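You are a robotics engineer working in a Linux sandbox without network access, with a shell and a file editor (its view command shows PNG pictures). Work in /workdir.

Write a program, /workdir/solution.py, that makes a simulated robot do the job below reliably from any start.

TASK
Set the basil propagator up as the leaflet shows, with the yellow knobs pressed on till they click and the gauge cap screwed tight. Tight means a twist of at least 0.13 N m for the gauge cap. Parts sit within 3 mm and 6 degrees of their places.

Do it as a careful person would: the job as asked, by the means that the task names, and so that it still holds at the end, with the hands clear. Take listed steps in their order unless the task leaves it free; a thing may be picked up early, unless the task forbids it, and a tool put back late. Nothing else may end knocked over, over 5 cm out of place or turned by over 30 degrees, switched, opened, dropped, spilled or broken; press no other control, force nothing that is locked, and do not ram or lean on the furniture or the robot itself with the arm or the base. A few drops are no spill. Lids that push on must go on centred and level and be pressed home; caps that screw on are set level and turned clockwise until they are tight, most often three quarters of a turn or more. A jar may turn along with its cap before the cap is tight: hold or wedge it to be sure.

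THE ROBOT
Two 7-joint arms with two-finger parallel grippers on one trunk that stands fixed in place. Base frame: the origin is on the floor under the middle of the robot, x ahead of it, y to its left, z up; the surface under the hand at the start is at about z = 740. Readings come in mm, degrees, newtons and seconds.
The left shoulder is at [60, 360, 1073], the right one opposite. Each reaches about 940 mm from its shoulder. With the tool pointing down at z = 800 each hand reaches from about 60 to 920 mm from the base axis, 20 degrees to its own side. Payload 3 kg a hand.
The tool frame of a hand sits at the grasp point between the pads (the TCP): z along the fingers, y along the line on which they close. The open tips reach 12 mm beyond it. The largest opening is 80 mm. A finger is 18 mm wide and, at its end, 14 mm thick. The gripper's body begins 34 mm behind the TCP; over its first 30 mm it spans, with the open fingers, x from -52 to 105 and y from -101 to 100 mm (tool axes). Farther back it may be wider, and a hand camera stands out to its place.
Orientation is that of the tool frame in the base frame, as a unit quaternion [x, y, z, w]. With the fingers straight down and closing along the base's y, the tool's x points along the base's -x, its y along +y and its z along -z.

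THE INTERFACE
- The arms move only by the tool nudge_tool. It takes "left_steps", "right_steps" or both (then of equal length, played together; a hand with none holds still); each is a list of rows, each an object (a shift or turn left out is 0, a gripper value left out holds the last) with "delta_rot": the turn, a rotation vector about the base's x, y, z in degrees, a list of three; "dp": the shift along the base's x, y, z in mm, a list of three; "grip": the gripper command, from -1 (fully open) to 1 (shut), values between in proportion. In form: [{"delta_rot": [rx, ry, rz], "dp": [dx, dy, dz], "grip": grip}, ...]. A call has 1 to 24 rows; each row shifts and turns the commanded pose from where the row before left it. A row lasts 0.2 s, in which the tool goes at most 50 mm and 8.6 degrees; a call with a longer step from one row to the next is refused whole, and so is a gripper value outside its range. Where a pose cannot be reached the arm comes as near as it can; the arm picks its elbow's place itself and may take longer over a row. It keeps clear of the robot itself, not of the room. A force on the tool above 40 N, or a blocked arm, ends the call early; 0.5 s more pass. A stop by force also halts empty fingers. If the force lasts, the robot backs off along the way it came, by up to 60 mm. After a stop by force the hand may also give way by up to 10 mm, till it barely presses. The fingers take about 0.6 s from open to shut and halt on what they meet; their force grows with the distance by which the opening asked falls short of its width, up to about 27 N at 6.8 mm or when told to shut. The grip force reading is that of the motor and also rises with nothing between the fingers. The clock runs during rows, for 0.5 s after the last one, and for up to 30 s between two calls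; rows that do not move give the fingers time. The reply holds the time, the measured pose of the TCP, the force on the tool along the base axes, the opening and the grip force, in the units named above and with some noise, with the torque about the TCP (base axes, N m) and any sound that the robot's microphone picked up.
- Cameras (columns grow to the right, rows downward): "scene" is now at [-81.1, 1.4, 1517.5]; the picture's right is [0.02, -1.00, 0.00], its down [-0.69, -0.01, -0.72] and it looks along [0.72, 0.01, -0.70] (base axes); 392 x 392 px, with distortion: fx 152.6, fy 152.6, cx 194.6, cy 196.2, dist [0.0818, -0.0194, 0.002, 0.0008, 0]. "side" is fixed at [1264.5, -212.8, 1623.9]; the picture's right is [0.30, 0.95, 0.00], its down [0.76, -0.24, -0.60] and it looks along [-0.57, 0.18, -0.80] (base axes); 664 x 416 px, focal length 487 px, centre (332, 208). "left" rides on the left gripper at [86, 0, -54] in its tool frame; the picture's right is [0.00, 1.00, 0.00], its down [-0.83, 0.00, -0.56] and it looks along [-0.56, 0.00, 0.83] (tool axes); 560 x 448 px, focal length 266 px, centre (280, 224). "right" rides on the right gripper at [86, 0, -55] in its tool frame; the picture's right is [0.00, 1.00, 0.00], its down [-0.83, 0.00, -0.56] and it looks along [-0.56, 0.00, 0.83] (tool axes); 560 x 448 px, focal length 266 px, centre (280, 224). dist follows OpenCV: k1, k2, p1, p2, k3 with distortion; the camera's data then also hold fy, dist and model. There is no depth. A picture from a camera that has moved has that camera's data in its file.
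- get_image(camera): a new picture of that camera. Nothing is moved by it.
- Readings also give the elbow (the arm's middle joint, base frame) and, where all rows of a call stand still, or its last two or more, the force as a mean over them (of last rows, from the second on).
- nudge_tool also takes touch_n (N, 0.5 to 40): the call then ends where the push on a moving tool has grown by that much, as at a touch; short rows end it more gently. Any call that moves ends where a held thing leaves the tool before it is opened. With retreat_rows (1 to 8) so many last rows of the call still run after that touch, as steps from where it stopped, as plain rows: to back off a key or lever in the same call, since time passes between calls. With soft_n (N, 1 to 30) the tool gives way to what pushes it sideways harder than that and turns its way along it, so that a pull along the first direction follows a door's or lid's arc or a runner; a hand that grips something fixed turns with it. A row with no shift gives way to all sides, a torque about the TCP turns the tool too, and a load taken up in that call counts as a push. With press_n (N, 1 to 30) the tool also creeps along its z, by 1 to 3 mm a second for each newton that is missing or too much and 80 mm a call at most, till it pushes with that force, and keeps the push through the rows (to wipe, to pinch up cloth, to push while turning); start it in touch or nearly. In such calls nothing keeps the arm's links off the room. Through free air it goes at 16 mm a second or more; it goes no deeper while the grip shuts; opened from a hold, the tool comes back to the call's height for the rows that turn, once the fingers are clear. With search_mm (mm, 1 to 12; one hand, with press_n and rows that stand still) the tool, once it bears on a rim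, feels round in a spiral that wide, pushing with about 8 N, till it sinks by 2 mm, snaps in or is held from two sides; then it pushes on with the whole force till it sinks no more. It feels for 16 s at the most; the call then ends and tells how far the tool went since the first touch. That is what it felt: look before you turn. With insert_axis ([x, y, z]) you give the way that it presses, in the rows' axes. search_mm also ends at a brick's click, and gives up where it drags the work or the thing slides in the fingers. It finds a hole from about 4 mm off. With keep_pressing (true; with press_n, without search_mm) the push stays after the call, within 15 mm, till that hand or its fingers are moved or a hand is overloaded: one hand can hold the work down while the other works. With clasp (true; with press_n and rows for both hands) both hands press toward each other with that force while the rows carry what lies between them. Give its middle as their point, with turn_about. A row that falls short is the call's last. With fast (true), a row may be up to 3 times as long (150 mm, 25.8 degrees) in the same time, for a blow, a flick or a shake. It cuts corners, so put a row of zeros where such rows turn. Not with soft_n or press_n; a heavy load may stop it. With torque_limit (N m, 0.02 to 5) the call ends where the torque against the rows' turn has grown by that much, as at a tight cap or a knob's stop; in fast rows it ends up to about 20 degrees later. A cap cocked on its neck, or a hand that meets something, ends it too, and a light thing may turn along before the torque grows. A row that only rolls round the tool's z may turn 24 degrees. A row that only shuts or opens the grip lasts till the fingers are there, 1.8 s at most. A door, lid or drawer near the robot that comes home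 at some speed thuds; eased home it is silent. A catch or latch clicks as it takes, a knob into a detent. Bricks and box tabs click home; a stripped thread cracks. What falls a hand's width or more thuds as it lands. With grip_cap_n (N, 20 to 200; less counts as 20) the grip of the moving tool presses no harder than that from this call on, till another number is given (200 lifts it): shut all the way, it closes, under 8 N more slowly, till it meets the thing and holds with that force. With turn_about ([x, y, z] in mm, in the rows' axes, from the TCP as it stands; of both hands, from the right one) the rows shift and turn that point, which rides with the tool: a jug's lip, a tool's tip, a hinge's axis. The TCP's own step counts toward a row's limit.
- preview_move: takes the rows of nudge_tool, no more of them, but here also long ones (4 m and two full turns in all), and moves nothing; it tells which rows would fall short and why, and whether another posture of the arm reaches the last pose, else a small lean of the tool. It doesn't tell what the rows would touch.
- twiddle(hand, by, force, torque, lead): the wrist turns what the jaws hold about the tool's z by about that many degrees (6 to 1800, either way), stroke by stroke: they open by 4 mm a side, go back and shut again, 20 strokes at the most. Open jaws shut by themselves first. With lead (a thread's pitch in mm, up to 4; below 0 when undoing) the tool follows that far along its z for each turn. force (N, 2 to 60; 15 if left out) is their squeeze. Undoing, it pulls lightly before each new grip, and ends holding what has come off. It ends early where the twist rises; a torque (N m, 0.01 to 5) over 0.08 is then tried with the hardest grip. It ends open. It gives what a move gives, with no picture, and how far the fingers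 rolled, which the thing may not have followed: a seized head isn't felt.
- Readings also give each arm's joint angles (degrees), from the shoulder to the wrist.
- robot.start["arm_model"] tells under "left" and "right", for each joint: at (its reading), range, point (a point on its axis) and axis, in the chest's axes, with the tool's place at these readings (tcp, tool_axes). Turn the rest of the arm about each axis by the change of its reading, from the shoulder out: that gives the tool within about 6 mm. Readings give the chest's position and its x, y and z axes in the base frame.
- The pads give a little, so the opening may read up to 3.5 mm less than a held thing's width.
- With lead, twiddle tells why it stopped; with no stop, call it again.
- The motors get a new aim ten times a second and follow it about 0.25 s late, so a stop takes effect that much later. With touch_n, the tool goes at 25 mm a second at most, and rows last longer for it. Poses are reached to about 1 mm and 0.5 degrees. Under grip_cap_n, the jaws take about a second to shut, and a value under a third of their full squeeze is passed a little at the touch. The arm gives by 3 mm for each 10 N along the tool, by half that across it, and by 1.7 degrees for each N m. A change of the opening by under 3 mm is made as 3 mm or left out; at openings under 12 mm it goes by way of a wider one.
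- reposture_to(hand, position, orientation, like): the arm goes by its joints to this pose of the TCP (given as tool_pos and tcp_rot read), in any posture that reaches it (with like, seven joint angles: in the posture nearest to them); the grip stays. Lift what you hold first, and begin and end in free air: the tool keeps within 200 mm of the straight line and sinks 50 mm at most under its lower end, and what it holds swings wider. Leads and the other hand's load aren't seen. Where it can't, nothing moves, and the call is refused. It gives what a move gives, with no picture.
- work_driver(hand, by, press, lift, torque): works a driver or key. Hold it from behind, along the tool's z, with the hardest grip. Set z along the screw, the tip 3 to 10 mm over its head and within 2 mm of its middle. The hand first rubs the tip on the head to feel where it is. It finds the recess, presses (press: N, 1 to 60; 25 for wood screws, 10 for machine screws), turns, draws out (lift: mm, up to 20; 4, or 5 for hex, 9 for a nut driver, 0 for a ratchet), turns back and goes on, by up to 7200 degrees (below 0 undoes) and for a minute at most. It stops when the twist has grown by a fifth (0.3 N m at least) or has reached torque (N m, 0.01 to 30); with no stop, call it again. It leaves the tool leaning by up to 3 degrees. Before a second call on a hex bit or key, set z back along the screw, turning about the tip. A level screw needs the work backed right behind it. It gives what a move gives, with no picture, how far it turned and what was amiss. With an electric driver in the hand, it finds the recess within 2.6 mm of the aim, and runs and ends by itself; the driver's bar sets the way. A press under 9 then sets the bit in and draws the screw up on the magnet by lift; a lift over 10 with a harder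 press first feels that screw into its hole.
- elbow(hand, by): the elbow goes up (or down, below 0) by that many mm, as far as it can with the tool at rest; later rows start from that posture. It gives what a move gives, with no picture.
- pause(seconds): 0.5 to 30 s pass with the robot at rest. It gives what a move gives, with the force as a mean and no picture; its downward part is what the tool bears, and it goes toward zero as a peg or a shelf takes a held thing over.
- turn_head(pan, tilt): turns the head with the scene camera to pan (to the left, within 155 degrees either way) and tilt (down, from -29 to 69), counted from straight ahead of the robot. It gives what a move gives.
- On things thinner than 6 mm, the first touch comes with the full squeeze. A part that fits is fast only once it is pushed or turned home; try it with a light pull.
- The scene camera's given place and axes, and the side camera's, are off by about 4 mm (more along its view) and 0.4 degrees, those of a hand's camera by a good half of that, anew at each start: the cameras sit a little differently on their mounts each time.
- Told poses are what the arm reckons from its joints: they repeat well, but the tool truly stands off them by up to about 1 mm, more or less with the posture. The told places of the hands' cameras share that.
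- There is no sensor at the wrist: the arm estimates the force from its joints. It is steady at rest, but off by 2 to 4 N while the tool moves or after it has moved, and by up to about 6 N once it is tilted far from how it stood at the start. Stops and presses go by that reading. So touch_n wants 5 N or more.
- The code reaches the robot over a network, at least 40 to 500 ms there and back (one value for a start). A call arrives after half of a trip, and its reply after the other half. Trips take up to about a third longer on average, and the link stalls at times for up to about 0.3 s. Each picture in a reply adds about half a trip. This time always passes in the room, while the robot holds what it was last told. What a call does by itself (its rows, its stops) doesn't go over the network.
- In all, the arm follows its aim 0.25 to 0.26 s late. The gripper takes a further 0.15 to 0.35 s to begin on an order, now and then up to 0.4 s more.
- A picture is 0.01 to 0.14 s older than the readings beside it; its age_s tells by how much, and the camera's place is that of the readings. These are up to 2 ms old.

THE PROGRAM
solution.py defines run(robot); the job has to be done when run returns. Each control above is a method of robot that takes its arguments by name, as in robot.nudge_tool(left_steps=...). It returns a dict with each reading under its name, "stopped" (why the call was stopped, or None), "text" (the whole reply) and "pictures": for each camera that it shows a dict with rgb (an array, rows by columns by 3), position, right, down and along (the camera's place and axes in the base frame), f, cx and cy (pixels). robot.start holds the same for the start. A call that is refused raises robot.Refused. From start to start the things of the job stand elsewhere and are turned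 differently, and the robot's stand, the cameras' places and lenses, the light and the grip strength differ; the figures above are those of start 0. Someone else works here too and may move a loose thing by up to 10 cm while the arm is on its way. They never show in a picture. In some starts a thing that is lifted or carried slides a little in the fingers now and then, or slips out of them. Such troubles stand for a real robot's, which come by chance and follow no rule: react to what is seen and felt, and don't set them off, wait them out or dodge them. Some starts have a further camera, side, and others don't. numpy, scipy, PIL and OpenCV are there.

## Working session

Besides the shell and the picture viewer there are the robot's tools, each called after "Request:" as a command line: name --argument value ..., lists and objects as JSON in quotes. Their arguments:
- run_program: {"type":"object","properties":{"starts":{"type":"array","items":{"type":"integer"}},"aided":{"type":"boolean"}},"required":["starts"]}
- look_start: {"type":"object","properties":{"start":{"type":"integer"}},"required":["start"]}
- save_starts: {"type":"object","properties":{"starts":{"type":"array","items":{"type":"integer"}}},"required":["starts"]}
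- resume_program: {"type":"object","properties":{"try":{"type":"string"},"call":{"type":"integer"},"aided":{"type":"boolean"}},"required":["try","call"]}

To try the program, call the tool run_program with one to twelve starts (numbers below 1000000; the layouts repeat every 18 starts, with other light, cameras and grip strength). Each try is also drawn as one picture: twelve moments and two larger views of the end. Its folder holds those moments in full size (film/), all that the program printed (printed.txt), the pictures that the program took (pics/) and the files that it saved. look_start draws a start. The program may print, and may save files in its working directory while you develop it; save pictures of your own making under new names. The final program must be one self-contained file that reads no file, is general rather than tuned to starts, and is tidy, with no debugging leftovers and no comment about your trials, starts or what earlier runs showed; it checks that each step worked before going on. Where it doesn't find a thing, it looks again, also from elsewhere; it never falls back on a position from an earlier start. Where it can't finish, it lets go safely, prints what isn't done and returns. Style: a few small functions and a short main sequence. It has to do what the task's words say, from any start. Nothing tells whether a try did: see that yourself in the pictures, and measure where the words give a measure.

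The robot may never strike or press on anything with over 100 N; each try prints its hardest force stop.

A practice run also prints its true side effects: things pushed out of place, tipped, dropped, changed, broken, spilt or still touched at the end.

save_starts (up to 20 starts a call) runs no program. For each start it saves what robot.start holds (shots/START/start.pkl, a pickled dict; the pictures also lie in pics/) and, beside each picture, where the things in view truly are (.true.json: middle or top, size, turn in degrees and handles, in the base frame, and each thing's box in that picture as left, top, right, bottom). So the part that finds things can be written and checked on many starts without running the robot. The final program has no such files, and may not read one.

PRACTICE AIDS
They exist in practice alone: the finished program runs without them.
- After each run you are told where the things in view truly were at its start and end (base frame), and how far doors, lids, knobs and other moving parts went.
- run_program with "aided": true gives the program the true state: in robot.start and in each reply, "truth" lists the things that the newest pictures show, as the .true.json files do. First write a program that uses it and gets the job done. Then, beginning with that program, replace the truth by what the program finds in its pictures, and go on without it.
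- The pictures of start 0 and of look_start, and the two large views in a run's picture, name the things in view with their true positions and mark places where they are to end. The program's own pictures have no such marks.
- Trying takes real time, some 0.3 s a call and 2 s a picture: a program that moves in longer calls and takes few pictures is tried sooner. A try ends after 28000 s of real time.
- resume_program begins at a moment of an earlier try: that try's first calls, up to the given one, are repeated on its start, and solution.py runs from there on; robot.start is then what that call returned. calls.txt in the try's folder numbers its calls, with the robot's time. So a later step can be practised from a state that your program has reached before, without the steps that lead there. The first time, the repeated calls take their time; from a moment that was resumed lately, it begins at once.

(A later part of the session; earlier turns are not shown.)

```bash
cd /workdir; cat src/f_steps.py src/z_dev.py; cat runs/034_start286/printed.txt 2>/dev/null | head -70 || ls runs
```

```text
# ---------------------------------------------------------------- the steps

def slide_tank(job, hand, tank, goal):
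    """Take the tank by a long wall and slide it over the table to a pose."""
    options = []
    for side, end, flip in product((90, -90), (90, -90), (90, -90)):
        normal, middle = tank[3] + side, hand.heading(tank)
        swing, yaw = wrap(goal[3] + end - normal), middle + 45 + wrap(normal + flip - middle - 45)
        wall = tank[:3] + turn(z=normal) @ TANK_WALL
        twist = max(abs(y - middle - 20) for y in (yaw, yaw + swing))
        stretch = max(0, 15 - hand.spare_reach(wall + 60 * UP, tool_axes(yaw, 0)))
        options.append((twist + abs(swing) + 20 * stretch, normal, swing, yaw))
    _, normal, swing, yaw = min(options)
    wall = tank[:3] + turn(z=normal) @ TANK_WALL
    hand.open_to(36)
    hand.travel(wall + 60 * UP, yaw, 0.0)
    pose, match = fit([hand.look()], TANK, tank, FLAT, 10)
    require(match > 0.3 and apart(pose, tank) < 10, 'the tank is not where it was seen')
    require(not hand.move(wall, step=15, touch_n=10), 'the fingers do not get round the wall of the tank')
    hand.open_to(0)
    require(1 < hand.opening < 6, 'the fingers did not close on the wall of the tank')
    shares = np.linspace(0, 1, int(max(abs(swing) / 3, apart(tank, goal) / 8)) + 3)[1:]
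    hand.run(hand.rows([(tank[:3] + s * (goal - tank)[:3] + turn(z=normal + s * swing) @ TANK_WALL + 0.5 * UP,
                         tool_axes(yaw + s * swing, 0)) for s in shares]))
    hand.yaw = hand.bearing()[0]
    hand.open_to(20)
    let_go(hand)


def place_tank(job, hand):
    """Bring the tank between the trays, where both arms reach all over it; returns its pose."""
    tray = job.trays['left']
    for _ in range(5):
        views = survey(hand)
        take_stock(job, hand, views)
        tank, match = detect([views[0], hand.look_from((540, -80, 1020), 0, 5)], TANK, TABLE, (520, 940, -240, 160))[0]
        near = min([tray[0] - 82] + [t.pose[0] + 28 for t in job.loose if t.part is POT])
        goal = pose_at(max(near, tray[0] - 135), tray[1] - 288, TABLE, 90)
        if match > 0.4 and apart(tank, goal) < 12 and abs(wrap(tank[3] - goal[3], 180)) < 6:
            hand.retire()
            return tank
        if match > 0.4:
            attempt(slide_tank, job, hand, tank, goal)
    raise Trouble('the tank could not be brought to its place')


def find_deck(views):
    """The deck's pose; it may lie on its tray, on the tank or aslant on either."""
    area = (540, 900, -160, 440)
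    best = fit(views, DECK, detect(views[:1], DECK, TRAY, area)[0][0], FREE)
    if best[1] < 0.55:
        starts = [pose + [0, 0, 0, 0, *tips] for z in (755, 780, 805) for pose in candidates(views[:1], DECK, z, area, 2)
                  for tips in product((-15, 0, 15), repeat=2)]
        rough = sorted((fit(views, DECK, pose, [20, 20, 20, 10, 10, 10], 20) for pose in starts), key=lambda f: -f[1])
        best = max((fit(views, DECK, pose, [9, 9, 9, 5, 5, 5], 12) for pose, _ in rough[:6]), key=lambda f: f[1])
    require(best[1] > 0.3, 'the deck is not to be found')
    return best[0]


def take_deck(job, hand, deck):
    """Grip the deck by its neck, with the tool in line with the neck."""
    yaw = lean = 0.0
    if tilt_of(deck) > 3:
        away = np.degrees(np.arctan2(deck[4], -deck[5]))
        yaw = wrap(away + 40, 180) - 40
        lean = tilt_of(deck) * np.cos(np.radians(yaw - away))
    neck = -tool_axes(yaw, lean)[:, 2]
    hand.open_to(50)
    hand.travel(deck[:3] + 90 * neck, yaw, lean, height=max(TRAVEL, deck[2] + 130))
    deck, match = fit([hand.look()], DECK, deck, FREE, 10)
    require(match > 0.5, 'the deck is not where it was seen')
    point = placed((0, 0, DECK.grasp + 12), deck)
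    hand.settle(point + 25 * neck)
    hand.lower(point, 10)
    grip(hand, DECK, deck)
    hand.check_load()


def fit_deck(job, hand, deck):
    """Set the deck on the studs of the tank; one that does not lie flat is first put back on its tray."""
    if tilt_of(deck) > 2 or deck[2] > TRAY + 9:
        take_deck(job, hand, deck)
        return put_down(job, hand)
    if not hand.mount.any():
        deck = calibrate(hand, pose_at(*deck[:2], TRAY, deck[3]))
    hand.retire()
    tank = place_tank(job, job.right)
    tank, match = fit(circle_over(hand, tank, 190, (30, -70)), TANK, tank, [6, 6, 0, 3, 0, 0], 10)
    require(match > 0.3, 'the tank is not where it was seen')
    take_deck(job, hand, deck)
    seat = pose_at(*tank[:2], RIM, tank[3])
    set_deck(hand, seat)
    deck, match = fit([hand.look()], DECK, seat, FREE)
    require(match > 0.5 and abs(deck[2] - RIM) < 2.5 and tilt_of(deck) < 1 and apart(deck, seat) < 5, 'the deck is not down on its studs')
    job.deck = pose_at(*deck[:2], RIM, deck[3])


def mount_deck(job):
    hand = job.left
    for _ in range(7):
        views = survey(hand)
        deck = find_deck(views)
        if not job.trays:
            yaw = wrap(deck[3] + 90, 180)
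            job.trays['left'] = pose_at(*(deck[:3] + turn(z=yaw) @ (58, 0, 0))[:2], TRAY, yaw)
            take_stock(job, hand, views)
            job.fixed = [Thing(HOLDER, t.pose) for t in job.loose if t.part is FLOAT]
        attempt(fit_deck, job, hand, deck)
        if job.deck is not None:
            return
    raise Trouble('the deck could not be set on the tank')


def fit_parts(job, hand):
    """Fit this hand's parts, kind after kind, the farthest seat first."""
    job.deck = at_deck(lambda *_: calibrate(hand, job.deck, job.on_deck()), job, hand)
    take_stock(job, hand, survey(hand))
    for part in STOCK[hand.side]:
        for offset in sorted(SEATS[part], key=lambda o: -apart(job.seat(o), hand.shoulder)):
            install(job, hand, part, offset)
    hand.retire()


def give_up(job, trouble):
    """Let go safely and tell what is left to do."""
    for hand in (job.left, job.right):
        with suppress(Trouble):
            free_hand(job, hand)
            hand.retire()
    left = ['the deck'] * (job.deck is None) + [f'{len(job.missing(part))} x {part.name}' for part in SEATS if job.missing(part)]
    print(f'Stopped: {trouble}. Not fitted: {", ".join(left)}.')


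def run(robot):
    job = Job(robot)
    try:
        mount_deck(job)
        fit_parts(job, job.left)
        fit_parts(job, job.right)
        print('The propagator is set up.')
    except (Trouble, robot.Refused) as trouble:
        give_up(job, trouble)
# ---------------------------------------------------------------- dev only
import pickle as _pk, time as _time
np.set_printoptions(precision=1, suppress=True, linewidth=200)
_LOG = open('log.txt', 'w', buffering=1)
_N = [0, 0]
_T0, CAP_MIN = _time.time(), 60
def log(*a):
    print(*a, file=_LOG)
_D = [0]
def dump(job, hand):
    _D[0] += 1
    _pk.dump(dict(loose=[(t.part.name, t.pose) for t in job.loose], fixed=[t.pose for t in job.fixed], fitted=[(p.name, o) for p, o in job.fitted], deck=job.deck,
                  trays=job.trays, side=hand.side, reading={k: v for k, v in hand.reading.items() if k.startswith(('left_', 'right_'))}), open(f'job{_D[0]:03d}.pkl', 'wb'))
    return f'job{_D[0]:03d}'
_look = Hand.look
def _look2(self):
    v = _look(self)
    _N[0] += 1
    v.n = _N[0]
    v.drawn = []
    pic = {k: x for k, x in v.picture.items()}
    ok, pic['rgb'] = cv2.imencode('.png', pic['rgb'])
    _pk.dump(dict(pic=pic, tcp=self.tcp, axes=self.axes, opening=self.opening, mount=self.mount.copy(), side=self.side), open(f'v{v.n:03d}.pkl', 'wb'))
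    log(f'  look {v.n} {self.side} tcp {self.tcp} yaw {self.yaw:.0f} lean {self.lean:.0f} w {self.opening}')
    return v
Hand.look = _look2
_fit, _detect = fit, detect
_quiet = [False]
_FITS = open('fits.pkl', 'wb')
def fit(views, part, pose, slack, *a, **k):
    r = _fit(views, part, pose, slack, *a, **k)
    if not _quiet[0]:
        log(f'  fit {part.name} v{[v.n for v in views]} -> {r[0]} d {r[0]-pose} m {r[1]:.2f}', views[0].mount.round(2).tolist() if 'mount_slack' in k else '')
        _pk.dump(([v.n for v in views], part.name, pose, r[0], r[1], views[0].mount.copy()), _FITS); _FITS.flush()
    return r
def detect(views, part, *a, **k):
    _quiet[0] = True
    r = _detect(views, part, *a, **k)
    _quiet[0] = False
    log(f'  detect {part.name} v{[v.n for v in views]}', [(p[:4].round().tolist(), round(m, 2)) for p, m in r[:6]])
    return r
_locate = locate
def locate(views, part, *a, **k):
    _quiet[0] = True
    r = _locate(views, part, *a, **k)
    _quiet[0] = False
    log(f'  locate {part.name} v{[v.n for v in views]} floor {a[1]}', r[0], round(r[1], 2), '' if r[0] is None else f'tilt {tilt_of(r[0]):.0f} low {lowest(part, r[0]):.1f}')
    if r[0] is not None:
        _pk.dump(([v.n for v in views], part.name, r[0], r[0], r[1], views[0].mount.copy()), _FITS); _FITS.flush()
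    return r
class _Robot:
    def __init__(s, r):
        s._r = r; s.start = r.start; s.Refused = r.Refused; s.n = 0
    def __getattr__(s, name):
        f = getattr(s._r, name)
        def g(*a, **k):
            s.n += 1
            if _time.time() - _T0 > CAP_MIN * 60:
                raise TimeoutError('practice time is up')
            rep = f(*a, **k)
            if name == 'get_image':
                if 'truth' in rep:
                    _pk.dump(rep['truth'], open(f't{_N[0]+1:03d}.pkl', 'wb'))
                return rep
            if name == 'preview_move': return rep
            if name == 'pause' and k.get('seconds') == 0.6: return rep
            h = k.get('hand') or ('left' if 'left_steps' in k else 'right')
            rows = k.get(h + '_steps', [])
            o = {x: y for x, y in k.items() if not x.endswith('_steps') and x != 'hand'}
            extra = [l for l in rep['text'].split('\n') if not any(l.startswith(x) for x in ('left', 'right', 'clock', 'chest', 'head', 'stops so far'))]
            log(f"#{s.n} {rep.get('clock')} {name[:5]} {h[0]} n{len(rows)} {o or ''} {rep.get(h+'_tool_pos')} F {rep.get(h+'_force')} Tz {rep.get(h+'_torque')[2]} w {rep.get(h+'_gripper_width')}" + (f" J {[round(x) for x in rep[h+'_joint angles']]}" if abs(rep[h+'_joint angles'][4]) > 110 or rep[h+'_joint angles'][5] < 0 else ''), '|'.join(extra)[:400])
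            return rep
        return g
_run = run
def run(robot):
    try:
        _run(_Robot(robot))
    except Exception:
        import traceback
        log(traceback.format_exc()); print('CRASH', traceback.format_exc().splitlines()[-1][:200])
        for c in ('scene', 'left', 'right'): robot.get_image(camera=c)
Trouble: the tank is not where it was seen.
Trouble: the tank could not be brought to its place.
The propagator is set up.
```

```bash
cd /workdir; ls runs/034_start286 | head -20; grep -n "TROUBLE" runs/034_start286/log.txt; grep -n "tank\|TROUBLE" runs/034_start286/log.txt | cut -c1-260 | head -60
```

```text
calls.txt
film
film.png
fits.pkl
job001.pkl
job002.pkl
job003.pkl
job004.pkl
job005.pkl
job006.pkl
job007.pkl
job008.pkl
job009.pkl
job010.pkl
job011.pkl
job012.pkl
job013.pkl
job014.pkl
job015.pkl
job016.pkl
132:TROUBLE the tank is not where it was seen 131.4
202:TROUBLE the tank could not be brought to its place 33.9
58:  detect tank v[6, 8] [([794.0, -44.0, 740.0, 164.0], 0.8), ([821.0, -52.0, 740.0, 164.0], 0.44), ([768.0, -3.0, 740.0, 73.0], 0.43), ([713.0, -21.0, 740.0, 164.0], 0.32), ([859.0, -62.0, 740.0, 164.0], 0.31)]
63:  fit tank v[9] -> [793.  -48.1 740.  164.3   0.    0. ] d [-1.1 -4.1  0.   0.3  0.   0. ] m 0.60 
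92:  detect tank v[10, 12] [([638.0, -42.0, 740.0, 90.0], 0.81), ([671.0, -79.0, 740.0, -0.0], 0.43), ([639.0, -8.0, 740.0, 89.0], 0.41)]
97:  fit tank v[13] -> [635.3 -45.  740.   90.3   0.    0. ] d [-2.9 -3.   0.   0.5  0.   0. ] m 0.58 
126:  detect tank v[14, 16] [([666.0, -44.0, 740.0, 90.0], 0.83), ([666.0, -10.0, 740.0, 90.0], 0.43), ([699.0, -82.0, 740.0, 0.0], 0.39), ([700.0, -7.0, 740.0, 0.0], 0.39)]
131:  fit tank v[17] -> [665.7 -44.1 740.   90.1   0.    0. ] d [-0.3 -0.   0.   0.   0.   0. ] m 0.00 
132:TROUBLE the tank is not where it was seen 131.4
157:  detect tank v[18, 20] [([765.0, -63.0, 740.0, 90.0], 0.79), ([765.0, -83.0, 740.0, 90.0], 0.49), ([766.0, -33.0, 740.0, 89.0], 0.45), ([798.0, -102.0, 740.0, -0.0], 0.39)]
162:  fit tank v[21] -> [759.6 -68.  740.   89.3   0.    0. ] d [-5.4 -4.7  0.  -0.4  0.   0. ] m 0.57 
190:  detect tank v[22, 24] [([639.0, -45.0, 740.0, 90.0], 0.83), ([640.0, -11.0, 740.0, 89.0], 0.38), ([672.0, -83.0, 740.0, 0.0], 0.38), ([675.0, 30.0, 740.0, -2.0], 0.1)]
195:  fit tank v[25] -> [636.1 -47.4 740.   90.2   0.    0. ] d [-2.8 -2.2  0.   0.3  0.   0. ] m 0.55 
202:TROUBLE the tank could not be brought to its place 33.9
234:  detect tank v[28, 30] [([664.0, -46.0, 740.0, 91.0], 0.84), ([664.0, -6.0, 740.0, 90.0], 0.43), ([698.0, -83.0, 740.0, 1.0], 0.4), ([698.0, 28.0, 740.0, 0.0], 0.16)]
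239:  fit tank v[31] -> [661.9 -48.9 740.   90.8   0.    0. ] d [-2.6 -3.3  0.   0.1  0.   0. ] m 0.60 
268:  detect tank v[32, 34] [([637.0, -45.0, 740.0, 90.0], 0.87), ([671.0, -82.0, 740.0, 0.0], 0.39), ([638.0, -10.0, 740.0, 89.0], 0.37), ([672.0, 28.0, 740.0, -1.0], 0.14)]
274:  fit tank v[35, 36] -> [636.3 -49.4 740.   89.9   0.    0. ] d [-1.2 -4.5  0.  -0.2  0.   0. ] m 0.93 
```

```bash
cd /workdir; for d in runs/034_start*; do echo "== $d  clicks: $(grep -c -i 'heard.*\(snap\|click\)' $d/log.txt)"; grep "twist\|twidd" $d/log.txt | cut -c1-250 | tail -6; done | head -90
```

```text
== runs/034_start284  clicks: 4
#369 756.7 twidd l n0 {'by': 1080, 'force': 15, 'torque': 0.08, 'lead': 3} [629.7, -42.4, 863.4] F [0.2, -0.1, 2.0] Tz 0.09 w 41.9 fingers rolled: 692.0|strokes: 6|stopped: the twist at the wrist rose to the torque asked for
fingers rolled: 692.0|strokes: 6|stopped: the twist at the wrist rose to the torque asked for
twist True -11.061568072512244
twist True -0.4146020855276049
== runs/034_start285  clicks: 4
#349 613.5 twidd l n0 {'by': 1080, 'force': 15, 'torque': 0.08, 'lead': 3} [624.5, -38.5, 863.4] F [0.3, 0.6, 0.9] Tz -0.2 w 43.0 fingers rolled: 666.0|strokes: 6|stopped: the twist at the wrist rose to the torque asked for
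fingers rolled: 666.0|strokes: 6|stopped: the twist at the wrist rose to the torque asked for
twist True -18.745384539422865
twist True -0.5055844022552307
== runs/034_start286  clicks: 4
#396 689.4 twidd l n0 {'by': 1080, 'force': 15, 'torque': 0.08, 'lead': 3} [636.5, -49.5, 863.6] F [-0.1, -2.6, -2.1] Tz -0.23 w 44.0 fingers rolled: 665.0|strokes: 6|stopped: the twist at the wrist rose to the torque asked for
|fingers rolled: 665.0|strokes: 6|stopped: the twist at the wrist rose to the torque asked for
twist True -28.58364318972464
twist True 0.29538411462382896
== runs/034_start287  clicks: 4
#328 552.8 twidd l n0 {'by': 1080, 'force': 15, 'torque': 0.08, 'lead': 3} [639.6, -36.7, 864.8] F [3.0, -0.2, -0.2] Tz -0.18 w 41.9 fingers rolled: 693.0|strokes: 8|stopped: the twist at the wrist rose to the torque asked for
fingers rolled: 693.0|strokes: 8|stopped: the twist at the wrist rose to the torque asked for
twist True -13.536639869421492
twist True 0.18127263000756955
== runs/034_start288  clicks: 4
#409 784.7 twidd l n0 {'by': 1080, 'force': 15, 'torque': 0.08, 'lead': 3} [640.9, 10.7, 863.9] F [-2.2, 0.9, -2.5] Tz -0.06 w 42.7 fingers rolled: 691.0|strokes: 6|stopped: the twist at the wrist rose to the torque asked for
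ingers rolled: 691.0|strokes: 6|stopped: the twist at the wrist rose to the torque asked for
twist True -1.6685840278563262
twist True -8.318539865805729
== runs/034_start289  clicks: 4
#316 622.9 twidd l n0 {'by': 1080, 'force': 15, 'torque': 0.08, 'lead': 3} [623.0, -38.9, 863.7] F [0.5, -1.7, 0.0] Tz -0.13 w 42.4 fingers rolled: 666.0|strokes: 6|stopped: the twist at the wrist rose to the torque asked for
fingers rolled: 666.0|strokes: 6|stopped: the twist at the wrist rose to the torque asked for
twist True -10.425156280035793
twist True -10.652927203511716
== runs/034_start290  clicks: 4
#286 479.0 twidd l n0 {'by': 1080, 'force': 15, 'torque': 0.08, 'lead': 3} [634.5, -46.1, 864.6] F [-1.4, 1.1, 0.6] Tz -0.03 w 42.5 fingers rolled: 665.0|strokes: 6|stopped: the twist at the wrist rose to the torque asked for
fingers rolled: 665.0|strokes: 6|stopped: the twist at the wrist rose to the torque asked for
twist True -14.70846975759256
twist True -0.6941565420333262
== runs/034_start291  clicks: 4
#343 592.0 twidd l n0 {'by': 1080, 'force': 15, 'torque': 0.08, 'lead': 3} [623.3, 6.6, 862.8] F [-1.1, -1.0, -0.1] Tz -0.11 w 40.8 fingers rolled: 691.0|strokes: 6|stopped: the twist at the wrist rose to the torque asked for
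ingers rolled: 691.0|strokes: 6|stopped: the twist at the wrist rose to the torque asked for
twist True -15.940229795093586
twist True -0.15791512558108423
== runs/034_start292  clicks: 4
#300 626.9 twidd l n0 {'by': 1080, 'force': 15, 'torque': 0.08, 'lead': 3} [616.3, 7.1, 863.4] F [2.0, -2.5, 0.5] Tz 0.07 w 41.0 fingers rolled: 665.0|strokes: 6|stopped: the twist at the wrist rose to the torque asked for
fingers rolled: 665.0|strokes: 6|stopped: the twist at the wrist rose to the torque asked for
twist True -17.537121624867588
twist True 0.1160477729910383
== runs/034_start293  clicks: 4
#393 712.0 twidd l n0 {'by': 1080, 'force': 15, 'torque': 0.08, 'lead': 3} [634.8, -28.2, 864.1] F [1.5, -0.6, -2.8] Tz -0.05 w 42.9 fingers rolled: 666.0|strokes: 6|stopped: the twist at the wrist rose to the torque asked for
fingers rolled: 666.0|strokes: 6|stopped: the twist at the wrist rose to the torque asked for
twist True -12.562493258209493
twist True -31.24495988664694
== runs/034_start294  clicks: 4
#364 608.9 twidd l n0 {'by': 1080, 'force': 15, 'torque': 0.08, 'lead': 3} [642.4, -92.3, 863.4] F [-1.8, -1.2, 0.8] Tz 0.26 w 42.9 fingers rolled: 696.0|strokes: 6|stopped: the twist at the wrist rose to the torque asked for
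fingers rolled: 696.0|strokes: 6|stopped: the twist at the wrist rose to the torque asked for
twist True -20.616293846963153
twist True -0.4330298091971798
== runs/034_start295  clicks: 4
#382 785.9 twidd l n0 {'by': 1080, 'force': 15, 'torque': 0.08, 'lead': 3} [642.3, 5.5, 862.5] F [-1.1, -0.7, -0.1] Tz -0.09 w 42.9 fingers rolled: 666.0|strokes: 6|stopped: the twist at the wrist rose to the torque asked for
fingers rolled: 666.0|strokes: 6|stopped: the twist at the wrist rose to the torque asked for
twist True -8.257882206544501
twist True -10.965701911848516
```

```bash
cd /workdir; sed -n 1,275p runs/034_start286/log.txt | grep -v "^#" | cut -c1-300
```

```text
  look 1 left tcp [ 574.2  230.  1001.2] yaw 0 lean 10 w 79.9
  look 2 left tcp [753.8 300.1 941.9] yaw 0 lean 10 w 79.9
  detect deck v[1] [([687.0, 241.0, 744.0, 93.0], 0.89), ([721.0, 278.0, 744.0, 3.0], 0.28), ([684.0, 307.0, 744.0, 93.0], 0.27), ([724.0, 207.0, 744.0, 3.0], 0.26), ([691.0, 170.0, 744.0, 93.0], 0.25)]
  fit deck v[1, 2] -> [686.9 240.7 743.6  92.8   0.1   0.4] d [-0.2 -0.1 -0.4  0.1  0.1  0.4] m 0.89 
  detect knob v[1, 2] [([809.0, 217.0, 744.0, 0.0], 1.0), ([812.0, 158.0, 744.0, 0.0], 1.0), ([830.0, 369.0, 744.0, 0.0], 1.0), ([792.0, 321.0, 744.0, 0.0], 1.0), ([909.0, 218.0, 744.0, 0.0], 0.07), ([766.0, 136.0, 744.0, 0.0], 0.03)]
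  detect float v[1, 2] [([865.0, 299.0, 744.0, 0.0], 0.85), ([885.0, 299.0, 744.0, 0.0], 0.32), ([745.0, 313.0, 744.0, 0.0], 0.17), ([754.0, 248.0, 744.0, 0.0], 0.13), ([794.0, 220.0, 744.0, 0.0], 0.13)]
  detect gauge cap v[1, 2] [([868.0, 200.0, 744.0, 0.0], 0.91), ([790.0, 204.0, 744.0, 0.0], 0.11), ([803.0, 188.0, 744.0, 0.0], 0.1), ([872.0, 284.0, 744.0, 0.0], 0.06), ([923.0, 332.0, 744.0, 0.0], 0.06)]
  fit knob v[1, 2] -> [809.7 216.7 742.9   0.    0.    0. ] d [ 0.7 -0.4 -1.1  0.   0.   0. ] m 1.00 
  fit knob v[1, 2] -> [812.3 157.2 743.2   0.    0.    0. ] d [ 0.6 -0.5 -0.8  0.   0.   0. ] m 1.00 
  fit knob v[1, 2] -> [829.3 369.  744.3   0.    0.    0. ] d [-0.2 -0.1  0.3  0.   0.   0. ] m 1.00 
  fit knob v[1, 2] -> [792.2 320.5 743.7   0.    0.    0. ] d [ 0.2  0.  -0.3  0.   0.   0. ] m 1.00 
  fit gauge cap v[1, 2] -> [868.3 199.6 743.4   0.    0.    0. ] d [ 0.6 -0.2 -0.6  0.   0.   0. ] m 0.91 
  fit float v[1, 2] -> [864.4 299.1 744.6   0.    0.    0. ] d [-0.7 -0.   0.6  0.   0.   0. ] m 0.86 
  fit tray v[1, 2] -> [747.  243.7 744.    2.7   0.    0. ] d [ 2.2  0.2  0.  -0.1  0.   0. ] m 0.89 
  look 3 left tcp [686.1 241.5 869.2] yaw 60 lean 0 w 79.9
  look 4 left tcp [686.8 240.6 869.4] yaw -10 lean 0 w 79.9
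  look 5 left tcp [687.  240.6 869.3] yaw -80 lean 0 w 79.9
  fit deck v[3, 4, 5] -> [684.8 239.9 744.   92.7   0.    0. ] d [-2.1 -0.8  0.  -0.1  0.   0. ] m 0.89 [-0.82, -0.63, -2.21, -0.01, -0.03, 0.04]
  fit deck v[3, 4, 5] -> [684.8 239.9 744.   92.7   0.    0. ] d [-0.  0.  0. -0.  0.  0.] m 0.89 [-0.77, -0.63, -2.21, -0.01, -0.05, 0.06]
  fit deck v[3] -> [684.8 239.9 744.   92.7   0.    0. ] d [0. 0. 0. 0. 0. 0.] m 0.90 
  fit deck v[4] -> [684.7 239.9 744.   92.7   0.    0. ] d [-0. -0.  0.  0.  0.  0.] m 0.91 
  fit deck v[5] -> [684.8 239.9 744.   92.7   0.    0. ] d [ 0. -0.  0.  0.  0.  0.] m 0.86 
  look 6 right tcp [ 574.2 -249.7 1001.9] yaw 0 lean 10 w 79.9
  look 7 right tcp [ 653.8 -380.7  962.2] yaw 0 lean 10 w 79.9
  detect pot v[6, 7] [([768.0, -271.0, 744.0, 0.0], 0.72), ([848.0, -273.0, 744.0, 0.0], 0.71), ([689.0, -270.0, 744.0, 0.0], 0.66), ([610.0, -269.0, 744.0, 0.0], 0.62), ([855.0, -356.0, 744.0, 0.0], 0.3), ([691.0, -352.0, 744.0, 0.0], 0.29)]
  detect seedling v[6, 7] [([608.0, -352.0, 744.0, 0.0], 0.77), ([687.0, -353.0, 744.0, 0.0], 0.76), ([767.0, -355.0, 744.0, 0.0], 0.72), ([848.0, -356.0, 744.0, 0.0], 0.69), ([687.0, -271.0, 744.0, 0.0], 0.63), ([765.0, -272.0, 744.0, 0.0], 0.62)]
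  detect dome v[6, 7] [([687.0, -440.0, 744.0, 0.0], 0.87), ([767.0, -441.0, 744.0, 0.0], 0.72), ([607.0, -438.0, 744.0, 0.0], 0.71), ([846.0, -442.0, 744.0, 0.0], 0.63), ([678.0, -282.0, 744.0, 0.0], 0.12), ([670.0, -470.0, 744.0, 0.0], 0.11)]
  fit dome v[6, 7] -> [ 685.2 -438.6  747.     0.     0.     0. ] d [-1.7  1.1  3.   0.   0.   0. ] m 0.93 
  fit seedling v[6, 7] -> [ 608.  -351.9  746.3    0.     0.     0. ] d [-0.3 -0.2  2.3  0.   0.   0. ] m 0.79 
  fit seedling v[6, 7] -> [ 686.7 -353.1  746.2    0.     0.     0. ] d [-0.8 -0.   2.2  0.   0.   0. ] m 0.77 
  fit pot v[6, 7] -> [ 765.8 -272.1  746.4    0.     0.     0. ] d [-2.  -0.7  2.4  0.   0.   0. ] m 0.81 
  fit seedling v[6, 7] -> [ 765.5 -354.5  746.7    0.     0.     0. ] d [-1.9  0.   2.7  0.   0.   0. ] m 0.83 
  fit dome v[6, 7] -> [ 763.8 -439.9  746.9    0.     0.     0. ] d [-2.8  1.2  2.9  0.   0.   0. ] m 0.80 
  fit dome v[6, 7] -> [ 606.6 -437.1  747.4    0.     0.     0. ] d [-0.8  1.1  3.4  0.   0.   0. ] m 0.91 
  fit pot v[6, 7] -> [ 844.9 -273.2  746.3    0.     0.     0. ] d [-2.7 -0.6  2.3  0.   0.   0. ] m 0.78 
  fit seedling v[6, 7] -> [ 844.5 -355.8  747.     0.     0.     0. ] d [-3.5 -0.1  3.   0.   0.   0. ] m 0.78 
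  fit pot v[6, 7] -> [ 687.3 -271.   746.7    0.     0.     0. ] d [-1.5 -1.   2.7  0.   0.   0. ] m 0.80 
  fit dome v[6, 7] -> [ 843.  -441.4  746.5    0.     0.     0. ] d [-3.1  1.   2.5  0.   0.   0. ] m 0.70 
  fit pot v[6, 7] -> [ 609.1 -269.9  746.5    0.     0.     0. ] d [-0.6 -1.1  2.5  0.   0.   0. ] m 0.79 
  fit tray v[6, 7] -> [ 728.1 -357.   744.    -0.9    0.     0. ] d [ 2.2 -2.1  0.  -0.9  0.   0. ] m 0.75 
  fit tray v[6, 7] -> [ 728.1 -356.9  744.    -0.9    0.     0. ] d [ 0.  0.  0. -0.  0.  0.] m 0.75 
  look 8 right tcp [630.9 -79.4 973. ] yaw 0 lean 5 w 79.9
  detect tank v[6, 8] [([794.0, -44.0, 740.0, 164.0], 0.8), ([821.0, -52.0, 740.0, 164.0], 0.44), ([768.0, -3.0, 740.0, 73.0], 0.43), ([713.0, -21.0, 740.0, 164.0], 0.32), ([859.0, -62.0, 740.0, 164.0], 0.31)]
  look 9 right tcp [ 772.7 -118.3  836.7] yaw -16 lean 0 w 35.5
  fit tank v[9] -> [793.  -48.1 740.  164.3   0.    0. ] d [-1.1 -4.1  0.   0.3  0.   0. ] m 0.60 
  look 10 right tcp [ 573.8 -249.7 1001.3] yaw 0 lean 10 w 31.1
  look 11 right tcp [ 654.  -380.2  962.4] yaw 0 lean 10 w 31.1
  detect pot v[10, 11] [([847.0, -273.0, 744.0, 0.0], 0.72), ([768.0, -271.0, 744.0, 0.0], 0.7), ([689.0, -270.0, 744.0, 0.0], 0.67), ([610.0, -269.0, 744.0, 0.0], 0.63), ([855.0, -356.0, 744.0, 0.0], 0.3), ([772.0, -355.0, 744.0, 0.0], 0.29)]
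  detect seedling v[10, 11] [([687.0, -353.0, 744.0, 0.0], 0.76), ([608.0, -352.0, 744.0, 0.0], 0.73), ([767.0, -355.0, 744.0, 0.0], 0.73), ([609.0, -270.0, 744.0, 0.0], 0.65), ([686.0, -271.0, 744.0, 0.0], 0.64), ([848.0, -356.0, 744.0, 0.0], 0.61)]
  detect dome v[10, 11] [([687.0, -440.0, 744.0, 0.0], 0.82), ([607.0, -438.0, 744.0, 0.0], 0.71), ([766.0, -441.0, 744.0, 0.0], 0.67), ([846.0, -442.0, 744.0, 0.0], 0.64), ([596.0, -275.0, 744.0, 0.0], 0.13), ([786.0, -335.0, 744.0, 0.0], 0.12)]
  fit dome v[10, 11] -> [ 685.  -438.5  747.3    0.     0.     0. ] d [-1.8  1.2  3.3  0.   0.   0. ] m 0.95 
  fit seedling v[10, 11] -> [ 686.5 -353.2  746.2    0.     0.     0. ] d [-0.8 -0.   2.2  0.   0.   0. ] m 0.78 
  fit seedling v[10, 11] -> [ 607.9 -352.   746.7    0.     0.     0. ] d [-0.4 -0.2  2.7  0.   0.   0. ] m 0.81 
  fit seedling v[10, 11] -> [ 765.3 -354.5  746.8    0.     0.     0. ] d [-2.  -0.   2.8  0.   0.   0. ] m 0.85 
  fit pot v[10, 11] -> [ 845.  -273.2  746.     0.     0.     0. ] d [-2.4 -0.6  2.   0.   0.   0. ] m 0.77 
  fit dome v[10, 11] -> [ 606.5 -437.   747.7    0.     0.     0. ] d [-0.9  1.2  3.7  0.   0.   0. ] m 0.95 
  fit pot v[10, 11] -> [ 765.6 -272.3  746.4    0.     0.     0. ] d [-2.  -0.8  2.4  0.   0.   0. ] m 0.80 
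  fit pot v[10, 11] -> [ 687.2 -271.1  746.6    0.     0.     0. ] d [-1.4 -1.   2.6  0.   0.   0. ] m 0.83 
  fit dome v[10, 11] -> [ 763.4 -439.8  747.2    0.     0.     0. ] d [-3.   1.2  3.2  0.   0.   0. ] m 0.78 
  fit seedling v[10, 11] -> [ 609.  -270.5  744.5    0.     0.     0. ] d [-0.1 -0.1  0.5  0.   0.   0. ] m 0.52 
  fit dome v[10, 11] -> [ 842.9 -441.3  746.5    0.     0.     0. ] d [-3.1  0.9  2.5  0.   0.   0. ] m 0.69 
  fit tray v[10, 11] -> [ 728.  -356.9  744.    -0.9    0.     0. ] d [-0.1  0.   0.  -0.   0.   0. ] m 0.77 
  look 12 right tcp [630.5 -80.4 973.6] yaw 0 lean 5 w 31.1
  detect tank v[10, 12] [([638.0, -42.0, 740.0, 90.0], 0.81), ([671.0, -79.0, 740.0, -0.0], 0.43), ([639.0, -8.0, 740.0, 89.0], 0.41)]
  look 13 right tcp [715.7 -42.5 836. ] yaw 90 lean 0 w 35.9
  fit tank v[13] -> [635.3 -45.  740.   90.3   0.    0. ] d [-2.9 -3.   0.   0.5  0.   0. ] m 0.58 
  look 14 right tcp [ 574.2 -249.9 1001.6] yaw 0 lean 10 w 31.1
  look 15 right tcp [ 654.4 -380.   962.2] yaw 0 lean 10 w 31.1
  detect pot v[14, 15] [([847.0, -273.0, 744.0, 0.0], 0.77), ([768.0, -271.0, 744.0, 0.0], 0.71), ([689.0, -270.0, 744.0, 0.0], 0.69), ([610.0, -269.0, 744.0, 0.0], 0.61), ([771.0, -355.0, 744.0, 0.0], 0.29), ([855.0, -356.0, 744.0, 0.0], 0.27)]
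  detect seedling v[14, 15] [([608.0, -352.0, 744.0, 0.0], 0.78), ([687.0, -353.0, 744.0, 0.0], 0.75), ([767.0, -354.0, 744.0, 0.0], 0.75), ([848.0, -356.0, 744.0, 0.0], 0.67), ([686.0, -271.0, 744.0, 0.0], 0.66), ([765.0, -272.0, 744.0, 0.0], 0.62)]
  detect dome v[14, 15] [([687.0, -440.0, 744.0, 0.0], 0.88), ([608.0, -438.0, 744.0, 0.0], 0.72), ([766.0, -441.0, 744.0, 0.0], 0.7), ([846.0, -442.0, 744.0, 0.0], 0.65), ([786.0, -335.0, 744.0, 0.0], 0.13), ([596.0, -276.0, 744.0, 0.0], 0.12)]
  fit dome v[14, 15] -> [ 685.2 -438.5  747.1    0.     0.     0. ] d [-1.7  1.1  3.1  0.   0.   0. ] m 0.94 
  fit seedling v[14, 15] -> [ 608.1 -351.9  746.5    0.     0.     0. ] d [-0.3 -0.2  2.5  0.   0.   0. ] m 0.83 
  fit pot v[14, 15] -> [ 845.3 -273.2  745.8    0.     0.     0. ] d [-2.1 -0.6  1.8  0.   0.   0. ] m 0.78 
  fit seedling v[14, 15] -> [ 686.6 -353.1  746.4    0.     0.     0. ] d [-0.9 -0.   2.4  0.   0.   0. ] m 0.77 
  fit seedling v[14, 15] -> [ 765.5 -354.4  746.6    0.     0.     0. ] d [-1.9  0.   2.6  0.   0.   0. ] m 0.82 
  fit dome v[14, 15] -> [ 606.7 -437.   747.5    0.     0.     0. ] d [-0.9  1.2  3.5  0.   0.   0. ] m 0.95 
  fit pot v[14, 15] -> [ 765.7 -272.1  746.4    0.     0.     0. ] d [-2.  -0.7  2.4  0.   0.   0. ] m 0.78 
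  fit dome v[14, 15] -> [ 763.6 -439.9  747.     0.     0.     0. ] d [-2.9  1.2  3.   0.   0.   0. ] m 0.79 
  fit pot v[14, 15] -> [ 687.3 -271.1  746.6    0.     0.     0. ] d [-1.4 -1.   2.6  0.   0.   0. ] m 0.87 
  fit seedling v[14, 15] -> [ 844.3 -355.8  747.1    0.     0.     0. ] d [-3.5 -0.1  3.1  0.   0.   0. ] m 0.79 
  fit dome v[14, 15] -> [ 843.1 -441.4  746.4    0.     0.     0. ] d [-3.   0.9  2.4  0.   0.   0. ] m 0.73 
  fit pot v[14, 15] -> [ 609.1 -270.1  746.7    0.     0.     0. ] d [-0.7 -1.1  2.7  0.   0.   0. ] m 0.84 
  fit tray v[14, 15] -> [ 728.  -357.   744.    -0.9    0.     0. ] d [-0. -0.  0. -0.  0.  0.] m 0.74 
  look 16 right tcp [630.7 -79.8 973. ] yaw 0 lean 5 w 31.1
  detect tank v[14, 16] [([666.0, -44.0, 740.0, 90.0], 0.83), ([666.0, -10.0, 740.0, 90.0], 0.43), ([699.0, -82.0, 740.0, 0.0], 0.39), ([700.0, -7.0, 740.0, 0.0], 0.39)]
  look 17 right tcp [742.7 -44.7 835.5] yaw 90 lean 0 w 35.9
  fit tank v[17] -> [665.7 -44.1 740.   90.1   0.    0. ] d [-0.3 -0.   0.   0.   0.   0. ] m 0.00 
TROUBLE the tank is not where it was seen 131.4
  look 18 right tcp [ 574.4 -250.3 1001.5] yaw 0 lean 10 w 47.0
  look 19 right tcp [ 653.9 -380.3  961.1] yaw 0 lean 10 w 47.0
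  detect pot v[18, 19] [([689.0, -270.0, 744.0, 0.0], 0.75), ([848.0, -273.0, 744.0, 0.0], 0.73), ([768.0, -271.0, 744.0, 0.0], 0.73), ([609.0, -269.0, 744.0, 0.0], 0.68), ([690.0, -352.0, 744.0, 0.0], 0.3), ([771.0, -354.0, 744.0, 0.0], 0.3)]
  detect seedling v[18, 19] [([767.0, -354.0, 744.0, 0.0], 0.78), ([687.0, -353.0, 744.0, 0.0], 0.77), ([608.0, -352.0, 744.0, 0.0], 0.73), ([686.0, -271.0, 744.0, 0.0], 0.66), ([609.0, -270.0, 744.0, 0.0], 0.65), ([848.0, -356.0, 744.0, 0.0], 0.61)]
  detect dome v[18, 19] [([687.0, -440.0, 744.0, 0.0], 0.88), ([607.0, -438.0, 744.0, 0.0], 0.75), ([766.0, -441.0, 744.0, 0.0], 0.71), ([846.0, -442.0, 744.0, 0.0], 0.62), ([676.0, -280.0, 744.0, 0.0], 0.13), ([785.0, -335.0, 744.0, 0.0], 0.12)]
  fit dome v[18, 19] -> [ 685.1 -438.5  746.9    0.     0.     0. ] d [-1.6  1.1  2.9  0.   0.   0. ] m 0.94 
  fit seedling v[18, 19] -> [ 765.5 -354.4  746.5    0.     0.     0. ] d [-1.8 -0.   2.5  0.   0.   0. ] m 0.84 
  fit seedling v[18, 19] -> [ 686.4 -353.   746.2    0.     0.     0. ] d [-0.9 -0.   2.2  0.   0.   0. ] m 0.78 
  fit dome v[18, 19] -> [ 606.5 -437.   747.2    0.     0.     0. ] d [-0.8  1.1  3.2  0.   0.   0. ] m 0.95 
  fit pot v[18, 19] -> [ 687.3 -270.9  746.4    0.     0.     0. ] d [-1.3 -1.   2.4  0.   0.   0. ] m 0.87 
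  fit pot v[18, 19] -> [ 845.  -273.1  746.1    0.     0.     0. ] d [-2.5 -0.5  2.1  0.   0.   0. ] m 0.75 
  fit pot v[18, 19] -> [ 765.5 -272.1  746.4    0.     0.     0. ] d [-2.  -0.7  2.4  0.   0.   0. ] m 0.79 
  fit seedling v[18, 19] -> [ 607.9 -351.8  746.6    0.     0.     0. ] d [-0.4 -0.2  2.6  0.   0.   0. ] m 0.87 
  fit dome v[18, 19] -> [ 763.5 -439.8  746.9    0.     0.     0. ] d [-2.7  1.1  2.9  0.   0.   0. ] m 0.77 
  fit pot v[18, 19] -> [ 609.  -269.8  746.4    0.     0.     0. ] d [-0.5 -1.   2.4  0.   0.   0. ] m 0.84 
  fit dome v[18, 19] -> [ 842.5 -441.2  746.5    0.     0.     0. ] d [-3.1  1.   2.5  0.   0.   0. ] m 0.66 
  fit seedling v[18, 19] -> [ 844.1 -355.7  747.2    0.     0.     0. ] d [-3.9 -0.2  3.2  0.   0.   0. ] m 0.81 
  fit tray v[18, 19] -> [ 727.6 -356.8  744.    -0.9    0.     0. ] d [-0.3  0.1  0.   0.   0.   0. ] m 0.70 
  look 20 right tcp [630.5 -79.7 973.8] yaw 0 lean 5 w 47.0
  detect tank v[18, 20] [([765.0, -63.0, 740.0, 90.0], 0.79), ([765.0, -83.0, 740.0, 90.0], 0.49), ([766.0, -33.0, 740.0, 89.0], 0.45), ([798.0, -102.0, 740.0, -0.0], 0.39)]
  look 21 right tcp [688.  -62.9 836.3] yaw 90 lean 0 w 35.9
  fit tank v[21] -> [759.6 -68.  740.   89.3   0.    0. ] d [-5.4 -4.7  0.  -0.4  0.   0. ] m 0.57 
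  look 22 right tcp [ 574.2 -250.5 1001.7] yaw 0 lean 10 w 31.1
  look 23 right tcp [ 653.9 -380.   961.4] yaw 0 lean 10 w 31.1
  detect pot v[22, 23] [([768.0, -271.0, 744.0, 0.0], 0.7), ([848.0, -273.0, 744.0, 0.0], 0.7), ([689.0, -270.0, 744.0, 0.0], 0.69), ([610.0, -269.0, 744.0, 0.0], 0.66), ([772.0, -355.0, 744.0, 0.0], 0.3), ([855.0, -356.0, 744.0, 0.0], 0.29)]
  detect seedling v[22, 23] [([768.0, -355.0, 744.0, 0.0], 0.79), ([688.0, -353.0, 744.0, 0.0], 0.76), ([608.0, -352.0, 744.0, 0.0], 0.73), ([609.0, -270.0, 744.0, 0.0], 0.7), ([687.0, -271.0, 744.0, 0.0], 0.69), ([848.0, -356.0, 744.0, 0.0], 0.59)]
  detect dome v[22, 23] [([687.0, -440.0, 744.0, 0.0], 0.85), ([608.0, -438.0, 744.0, 0.0], 0.74), ([767.0, -441.0, 744.0, 0.0], 0.71), ([846.0, -442.0, 744.0, 0.0], 0.63), ([670.0, -470.0, 744.0, 0.0], 0.15), ([597.0, -276.0, 744.0, 0.0], 0.11)]
  fit dome v[22, 23] -> [ 685.2 -438.6  747.3    0.     0.     0. ] d [-1.9  1.2  3.3  0.   0.   0. ] m 0.95 
  fit seedling v[22, 23] -> [ 765.6 -354.5  746.8    0.     0.     0. ] d [-2.2  0.   2.8  0.   0.   0. ] m 0.85 
  fit seedling v[22, 23] -> [ 686.4 -353.3  746.9    0.     0.     0. ] d [-1.1 -0.   2.9  0.   0.   0. ] m 0.83 
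  fit dome v[22, 23] -> [ 606.7 -437.1  747.6    0.     0.     0. ] d [-0.9  1.2  3.6  0.   0.   0. ] m 0.98 
  fit seedling v[22, 23] -> [ 608.  -352.   746.8    0.     0.     0. ] d [-0.4 -0.2  2.8  0.   0.   0. ] m 0.83 
  fit dome v[22, 23] -> [ 763.6 -439.9  747.3    0.     0.     0. ] d [-3.1  1.2  3.3  0.   0.   0. ] m 0.79 
  fit seedling v[22, 23] -> [ 609.1 -270.7  744.7    0.     0.     0. ] d [ 0.1 -0.3  0.7  0.   0.   0. ] m 0.50 
  fit pot v[22, 23] -> [ 765.6 -272.3  746.6    0.     0.     0. ] d [-2.3 -0.8  2.6  0.   0.   0. ] m 0.78 
  fit pot v[22, 23] -> [ 844.8 -273.4  746.4    0.     0.     0. ] d [-2.9 -0.7  2.4  0.   0.   0. ] m 0.76 
  fit pot v[22, 23] -> [ 687.2 -271.2  746.9    0.     0.     0. ] d [-1.6 -1.1  2.9  0.   0.   0. ] m 0.83 
  fit dome v[22, 23] -> [ 842.5 -441.2  747.     0.     0.     0. ] d [-3.7  1.1  3.   0.   0.   0. ] m 0.69 
  fit tray v[22, 23] -> [ 727.9 -357.1  744.    -0.9    0.     0. ] d [ 0.3 -0.3  0.  -0.   0.   0. ] m 0.76 
  look 24 right tcp [630.1 -79.5 974.1] yaw 0 lean 5 w 31.1
  detect tank v[22, 24] [([639.0, -45.0, 740.0, 90.0], 0.83), ([640.0, -11.0, 740.0, 89.0], 0.38), ([672.0, -83.0, 740.0, 0.0], 0.38), ([675.0, 30.0, 740.0, -2.0], 0.1)]
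  look 25 right tcp [716.8 -45.  836. ] yaw 90 lean 0 w 35.9
  fit tank v[25] -> [636.1 -47.4 740.   90.2   0.    0. ] d [-2.8 -2.2  0.   0.3  0.   0. ] m 0.55 
TROUBLE the tank could not be brought to its place 33.9
  look 26 left tcp [ 574.4  230.1 1001.3] yaw 0 lean 10 w 79.9
  look 27 left tcp [754.  299.6 941.8] yaw 0 lean 10 w 79.9
  detect deck v[26] [([686.0, 240.0, 744.0, 93.0], 0.89), ([683.0, 306.0, 744.0, 92.0], 0.28), ([720.0, 277.0, 744.0, 3.0], 0.27), ([688.0, 192.0, 744.0, 93.0], 0.27), ([723.0, 206.0, 744.0, 3.0], 0.26)]
  fit deck v[26, 27] -> [684.8 239.9 744.8  92.8   0.3   0.5] d [-1.1  0.1  0.8  0.2  0.3  0.5] m 0.85 
  look 28 right tcp [ 574.6 -250.3 1002.6] yaw 0 lean 10 w 31.1
  look 29 right tcp [ 653.9 -380.1  961. ] yaw 0 lean 10 w 31.1
  detect pot v[28, 29] [([767.0, -272.0, 744.0, 0.0], 0.76), ([689.0, -270.0, 744.0, 0.0], 0.75), ([847.0, -273.0, 744.0, 0.0], 0.74), ([609.0, -269.0, 744.0, 0.0], 0.73), ([771.0, -354.0, 744.0, 0.0], 0.28), ([855.0, -355.0, 744.0, 0.0], 0.27)]
  detect seedling v[28, 29] [([767.0, -355.0, 744.0, 0.0], 0.81), ([687.0, -353.0, 744.0, 0.0], 0.77), ([608.0, -352.0, 744.0, 0.0], 0.73), ([686.0, -271.0, 744.0, 0.0], 0.68), ([847.0, -356.0, 744.0, 0.0], 0.64), ([608.0, -270.0, 744.0, 0.0], 0.62)]
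  detect dome v[28, 29] [([687.0, -440.0, 744.0, 0.0], 0.89), ([607.0, -438.0, 744.0, 0.0], 0.79), ([766.0, -441.0, 744.0, 0.0], 0.72), ([845.0, -442.0, 744.0, 0.0], 0.63), ([670.0, -470.0, 744.0, 0.0], 0.14), ([675.0, -278.0, 744.0, 0.0], 0.14)]
  fit dome v[28, 29] -> [ 685.  -438.5  746.8    0.     0.     0. ] d [-1.6  1.1  2.8  0.   0.   0. ] m 0.96 
  fit seedling v[28, 29] -> [ 765.3 -354.5  746.4    0.     0.     0. ] d [-1.9  0.   2.4  0.   0.   0. ] m 0.88 
  fit dome v[28, 29] -> [ 606.5 -437.   747.1    0.     0.     0. ] d [-0.7  1.1  3.1  0.   0.   0. ] m 0.97 
  fit seedling v[28, 29] -> [ 686.2 -353.1  746.6    0.     0.     0. ] d [-1.  -0.   2.6  0.   0.   0. ] m 0.83 
  fit pot v[28, 29] -> [ 765.6 -272.1  746.1    0.     0.     0. ] d [-1.8 -0.6  2.1  0.   0.   0. ] m 0.78 
  fit pot v[28, 29] -> [ 687.1 -271.   746.5    0.     0.     0. ] d [-1.5 -0.9  2.5  0.   0.   0. ] m 0.86 
  fit pot v[28, 29] -> [ 844.6 -273.3  746.     0.     0.     0. ] d [-2.3 -0.5  2.   0.   0.   0. ] m 0.73 
  fit pot v[28, 29] -> [ 609.  -269.9  746.3    0.     0.     0. ] d [-0.5 -1.   2.3  0.   0.   0. ] m 0.85 
  fit seedling v[28, 29] -> [ 607.7 -351.9  746.6    0.     0.     0. ] d [-0.4 -0.2  2.6  0.   0.   0. ] m 0.88 
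  fit dome v[28, 29] -> [ 763.3 -439.8  746.9    0.     0.     0. ] d [-2.7  1.1  2.9  0.   0.   0. ] m 0.81 
  fit seedling v[28, 29] -> [ 843.9 -355.8  747.     0.     0.     0. ] d [-3.4 -0.1  3.   0.   0.   0. ] m 0.77 
  fit dome v[28, 29] -> [ 842.4 -441.2  746.3    0.     0.     0. ] d [-2.8  0.9  2.3  0.   0.   0. ] m 0.67 
  fit tray v[28, 29] -> [ 727.4 -356.8  744.    -0.9    0.     0. ] d [-0.5  0.3  0.   0.   0.   0. ] m 0.74 
  look 30 right tcp [630.6 -80.1 973.8] yaw 0 lean 5 w 31.1
  detect tank v[28, 30] [([664.0, -46.0, 740.0, 91.0], 0.84), ([664.0, -6.0, 740.0, 90.0], 0.43), ([698.0, -83.0, 740.0, 1.0], 0.4), ([698.0, 28.0, 740.0, 0.0], 0.16)]
  look 31 right tcp [742.3 -44.7 836. ] yaw 91 lean 0 w 35.9
  fit tank v[31] -> [661.9 -48.9 740.   90.8   0.    0. ] d [-2.6 -3.3  0.   0.1  0.   0. ] m 0.60 
  look 32 right tcp [ 574.1 -249.8 1001.2] yaw 0 lean 10 w 31.1
  look 33 right tcp [ 654.1 -380.9  962.2] yaw 0 lean 10 w 31.1
  detect pot v[32, 33] [([689.0, -271.0, 744.0, 0.0], 0.8), ([847.0, -273.0, 744.0, 0.0], 0.75), ([767.0, -272.0, 744.0, 0.0], 0.75), ([610.0, -269.0, 744.0, 0.0], 0.73), ([771.0, -355.0, 744.0, 0.0], 0.31), ([854.0, -356.0, 744.0, 0.0], 0.29)]
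  detect seedling v[32, 33] [([767.0, -355.0, 744.0, 0.0], 0.8), ([687.0, -353.0, 744.0, 0.0], 0.77), ([608.0, -352.0, 744.0, 0.0], 0.75), ([848.0, -356.0, 744.0, 0.0], 0.7), ([686.0, -271.0, 744.0, 0.0], 0.69), ([608.0, -270.0, 744.0, 0.0], 0.66)]
  detect dome v[32, 33] [([687.0, -440.0, 744.0, 0.0], 0.9), ([607.0, -438.0, 744.0, 0.0], 0.8), ([766.0, -441.0, 744.0, 0.0], 0.72), ([845.0, -442.0, 744.0, 0.0], 0.64), ([677.0, -280.0, 744.0, 0.0], 0.13), ([784.0, -335.0, 744.0, 0.0], 0.12)]
  fit dome v[32, 33] -> [ 685.3 -438.9  746.5    0.     0.     0. ] d [-1.4  0.9  2.5  0.   0.   0. ] m 0.95 
  fit seedling v[32, 33] -> [ 765.6 -354.7  746.1    0.     0.     0. ] d [-1.6  0.   2.1  0.   0.   0. ] m 0.87 
  fit pot v[32, 33] -> [ 687.5 -271.1  745.9    0.     0.     0. ] d [-1.1 -0.6  1.9  0.   0.   0. ] m 0.85 
  fit dome v[32, 33] -> [ 606.7 -437.4  746.8    0.     0.     0. ] d [-0.7  1.   2.8  0.   0.   0. ] m 0.96 
  fit seedling v[32, 33] -> [ 686.5 -353.4  746.2    0.     0.     0. ] d [-0.8 -0.   2.2  0.   0.   0. ] m 0.83 
  fit pot v[32, 33] -> [ 845.2 -273.5  745.6    0.     0.     0. ] d [-1.8 -0.4  1.6  0.   0.   0. ] m 0.78 
  fit pot v[32, 33] -> [ 765.8 -272.4  745.9    0.     0.     0. ] d [-1.6 -0.5  1.9  0.   0.   0. ] m 0.78 
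  fit seedling v[32, 33] -> [ 607.9 -352.2  746.3    0.     0.     0. ] d [-0.3 -0.1  2.3  0.   0.   0. ] m 0.89 
  fit pot v[32, 33] -> [ 609.2 -270.   745.9    0.     0.     0. ] d [-0.4 -0.8  1.9  0.   0.   0. ] m 0.85 
  fit dome v[32, 33] -> [ 763.7 -440.2  746.6    0.     0.     0. ] d [-2.4  1.   2.6  0.   0.   0. ] m 0.79 
  fit seedling v[32, 33] -> [ 844.3 -356.1  746.8    0.     0.     0. ] d [-3.4 -0.1  2.8  0.   0.   0. ] m 0.80 
  fit dome v[32, 33] -> [ 842.9 -441.7  746.     0.     0.     0. ] d [-2.4  0.8  2.   0.   0.   0. ] m 0.69 
  fit tray v[32, 33] -> [ 727.5 -357.2  744.    -0.9    0.     0. ] d [ 0.1 -0.4  0.  -0.   0.   0. ] m 0.72 
  look 34 right tcp [630.7 -79.6 973.3] yaw 0 lean 5 w 31.1
  detect tank v[32, 34] [([637.0, -45.0, 740.0, 90.0], 0.87), ([671.0, -82.0, 740.0, 0.0], 0.39), ([638.0, -10.0, 740.0, 89.0], 0.37), ([672.0, 28.0, 740.0, -1.0], 0.14)]
  look 35 left tcp [636.6 -45.  930.4] yaw 30 lean 0 w 79.9
  look 36 left tcp [638.2 -44.8 929.8] yaw -70 lean 0 w 79.9
  fit tank v[35, 36] -> [636.3 -49.4 740.   89.9   0.    0. ] d [-1.2 -4.5  0.  -0.2  0.   0. ] m 0.93 
```

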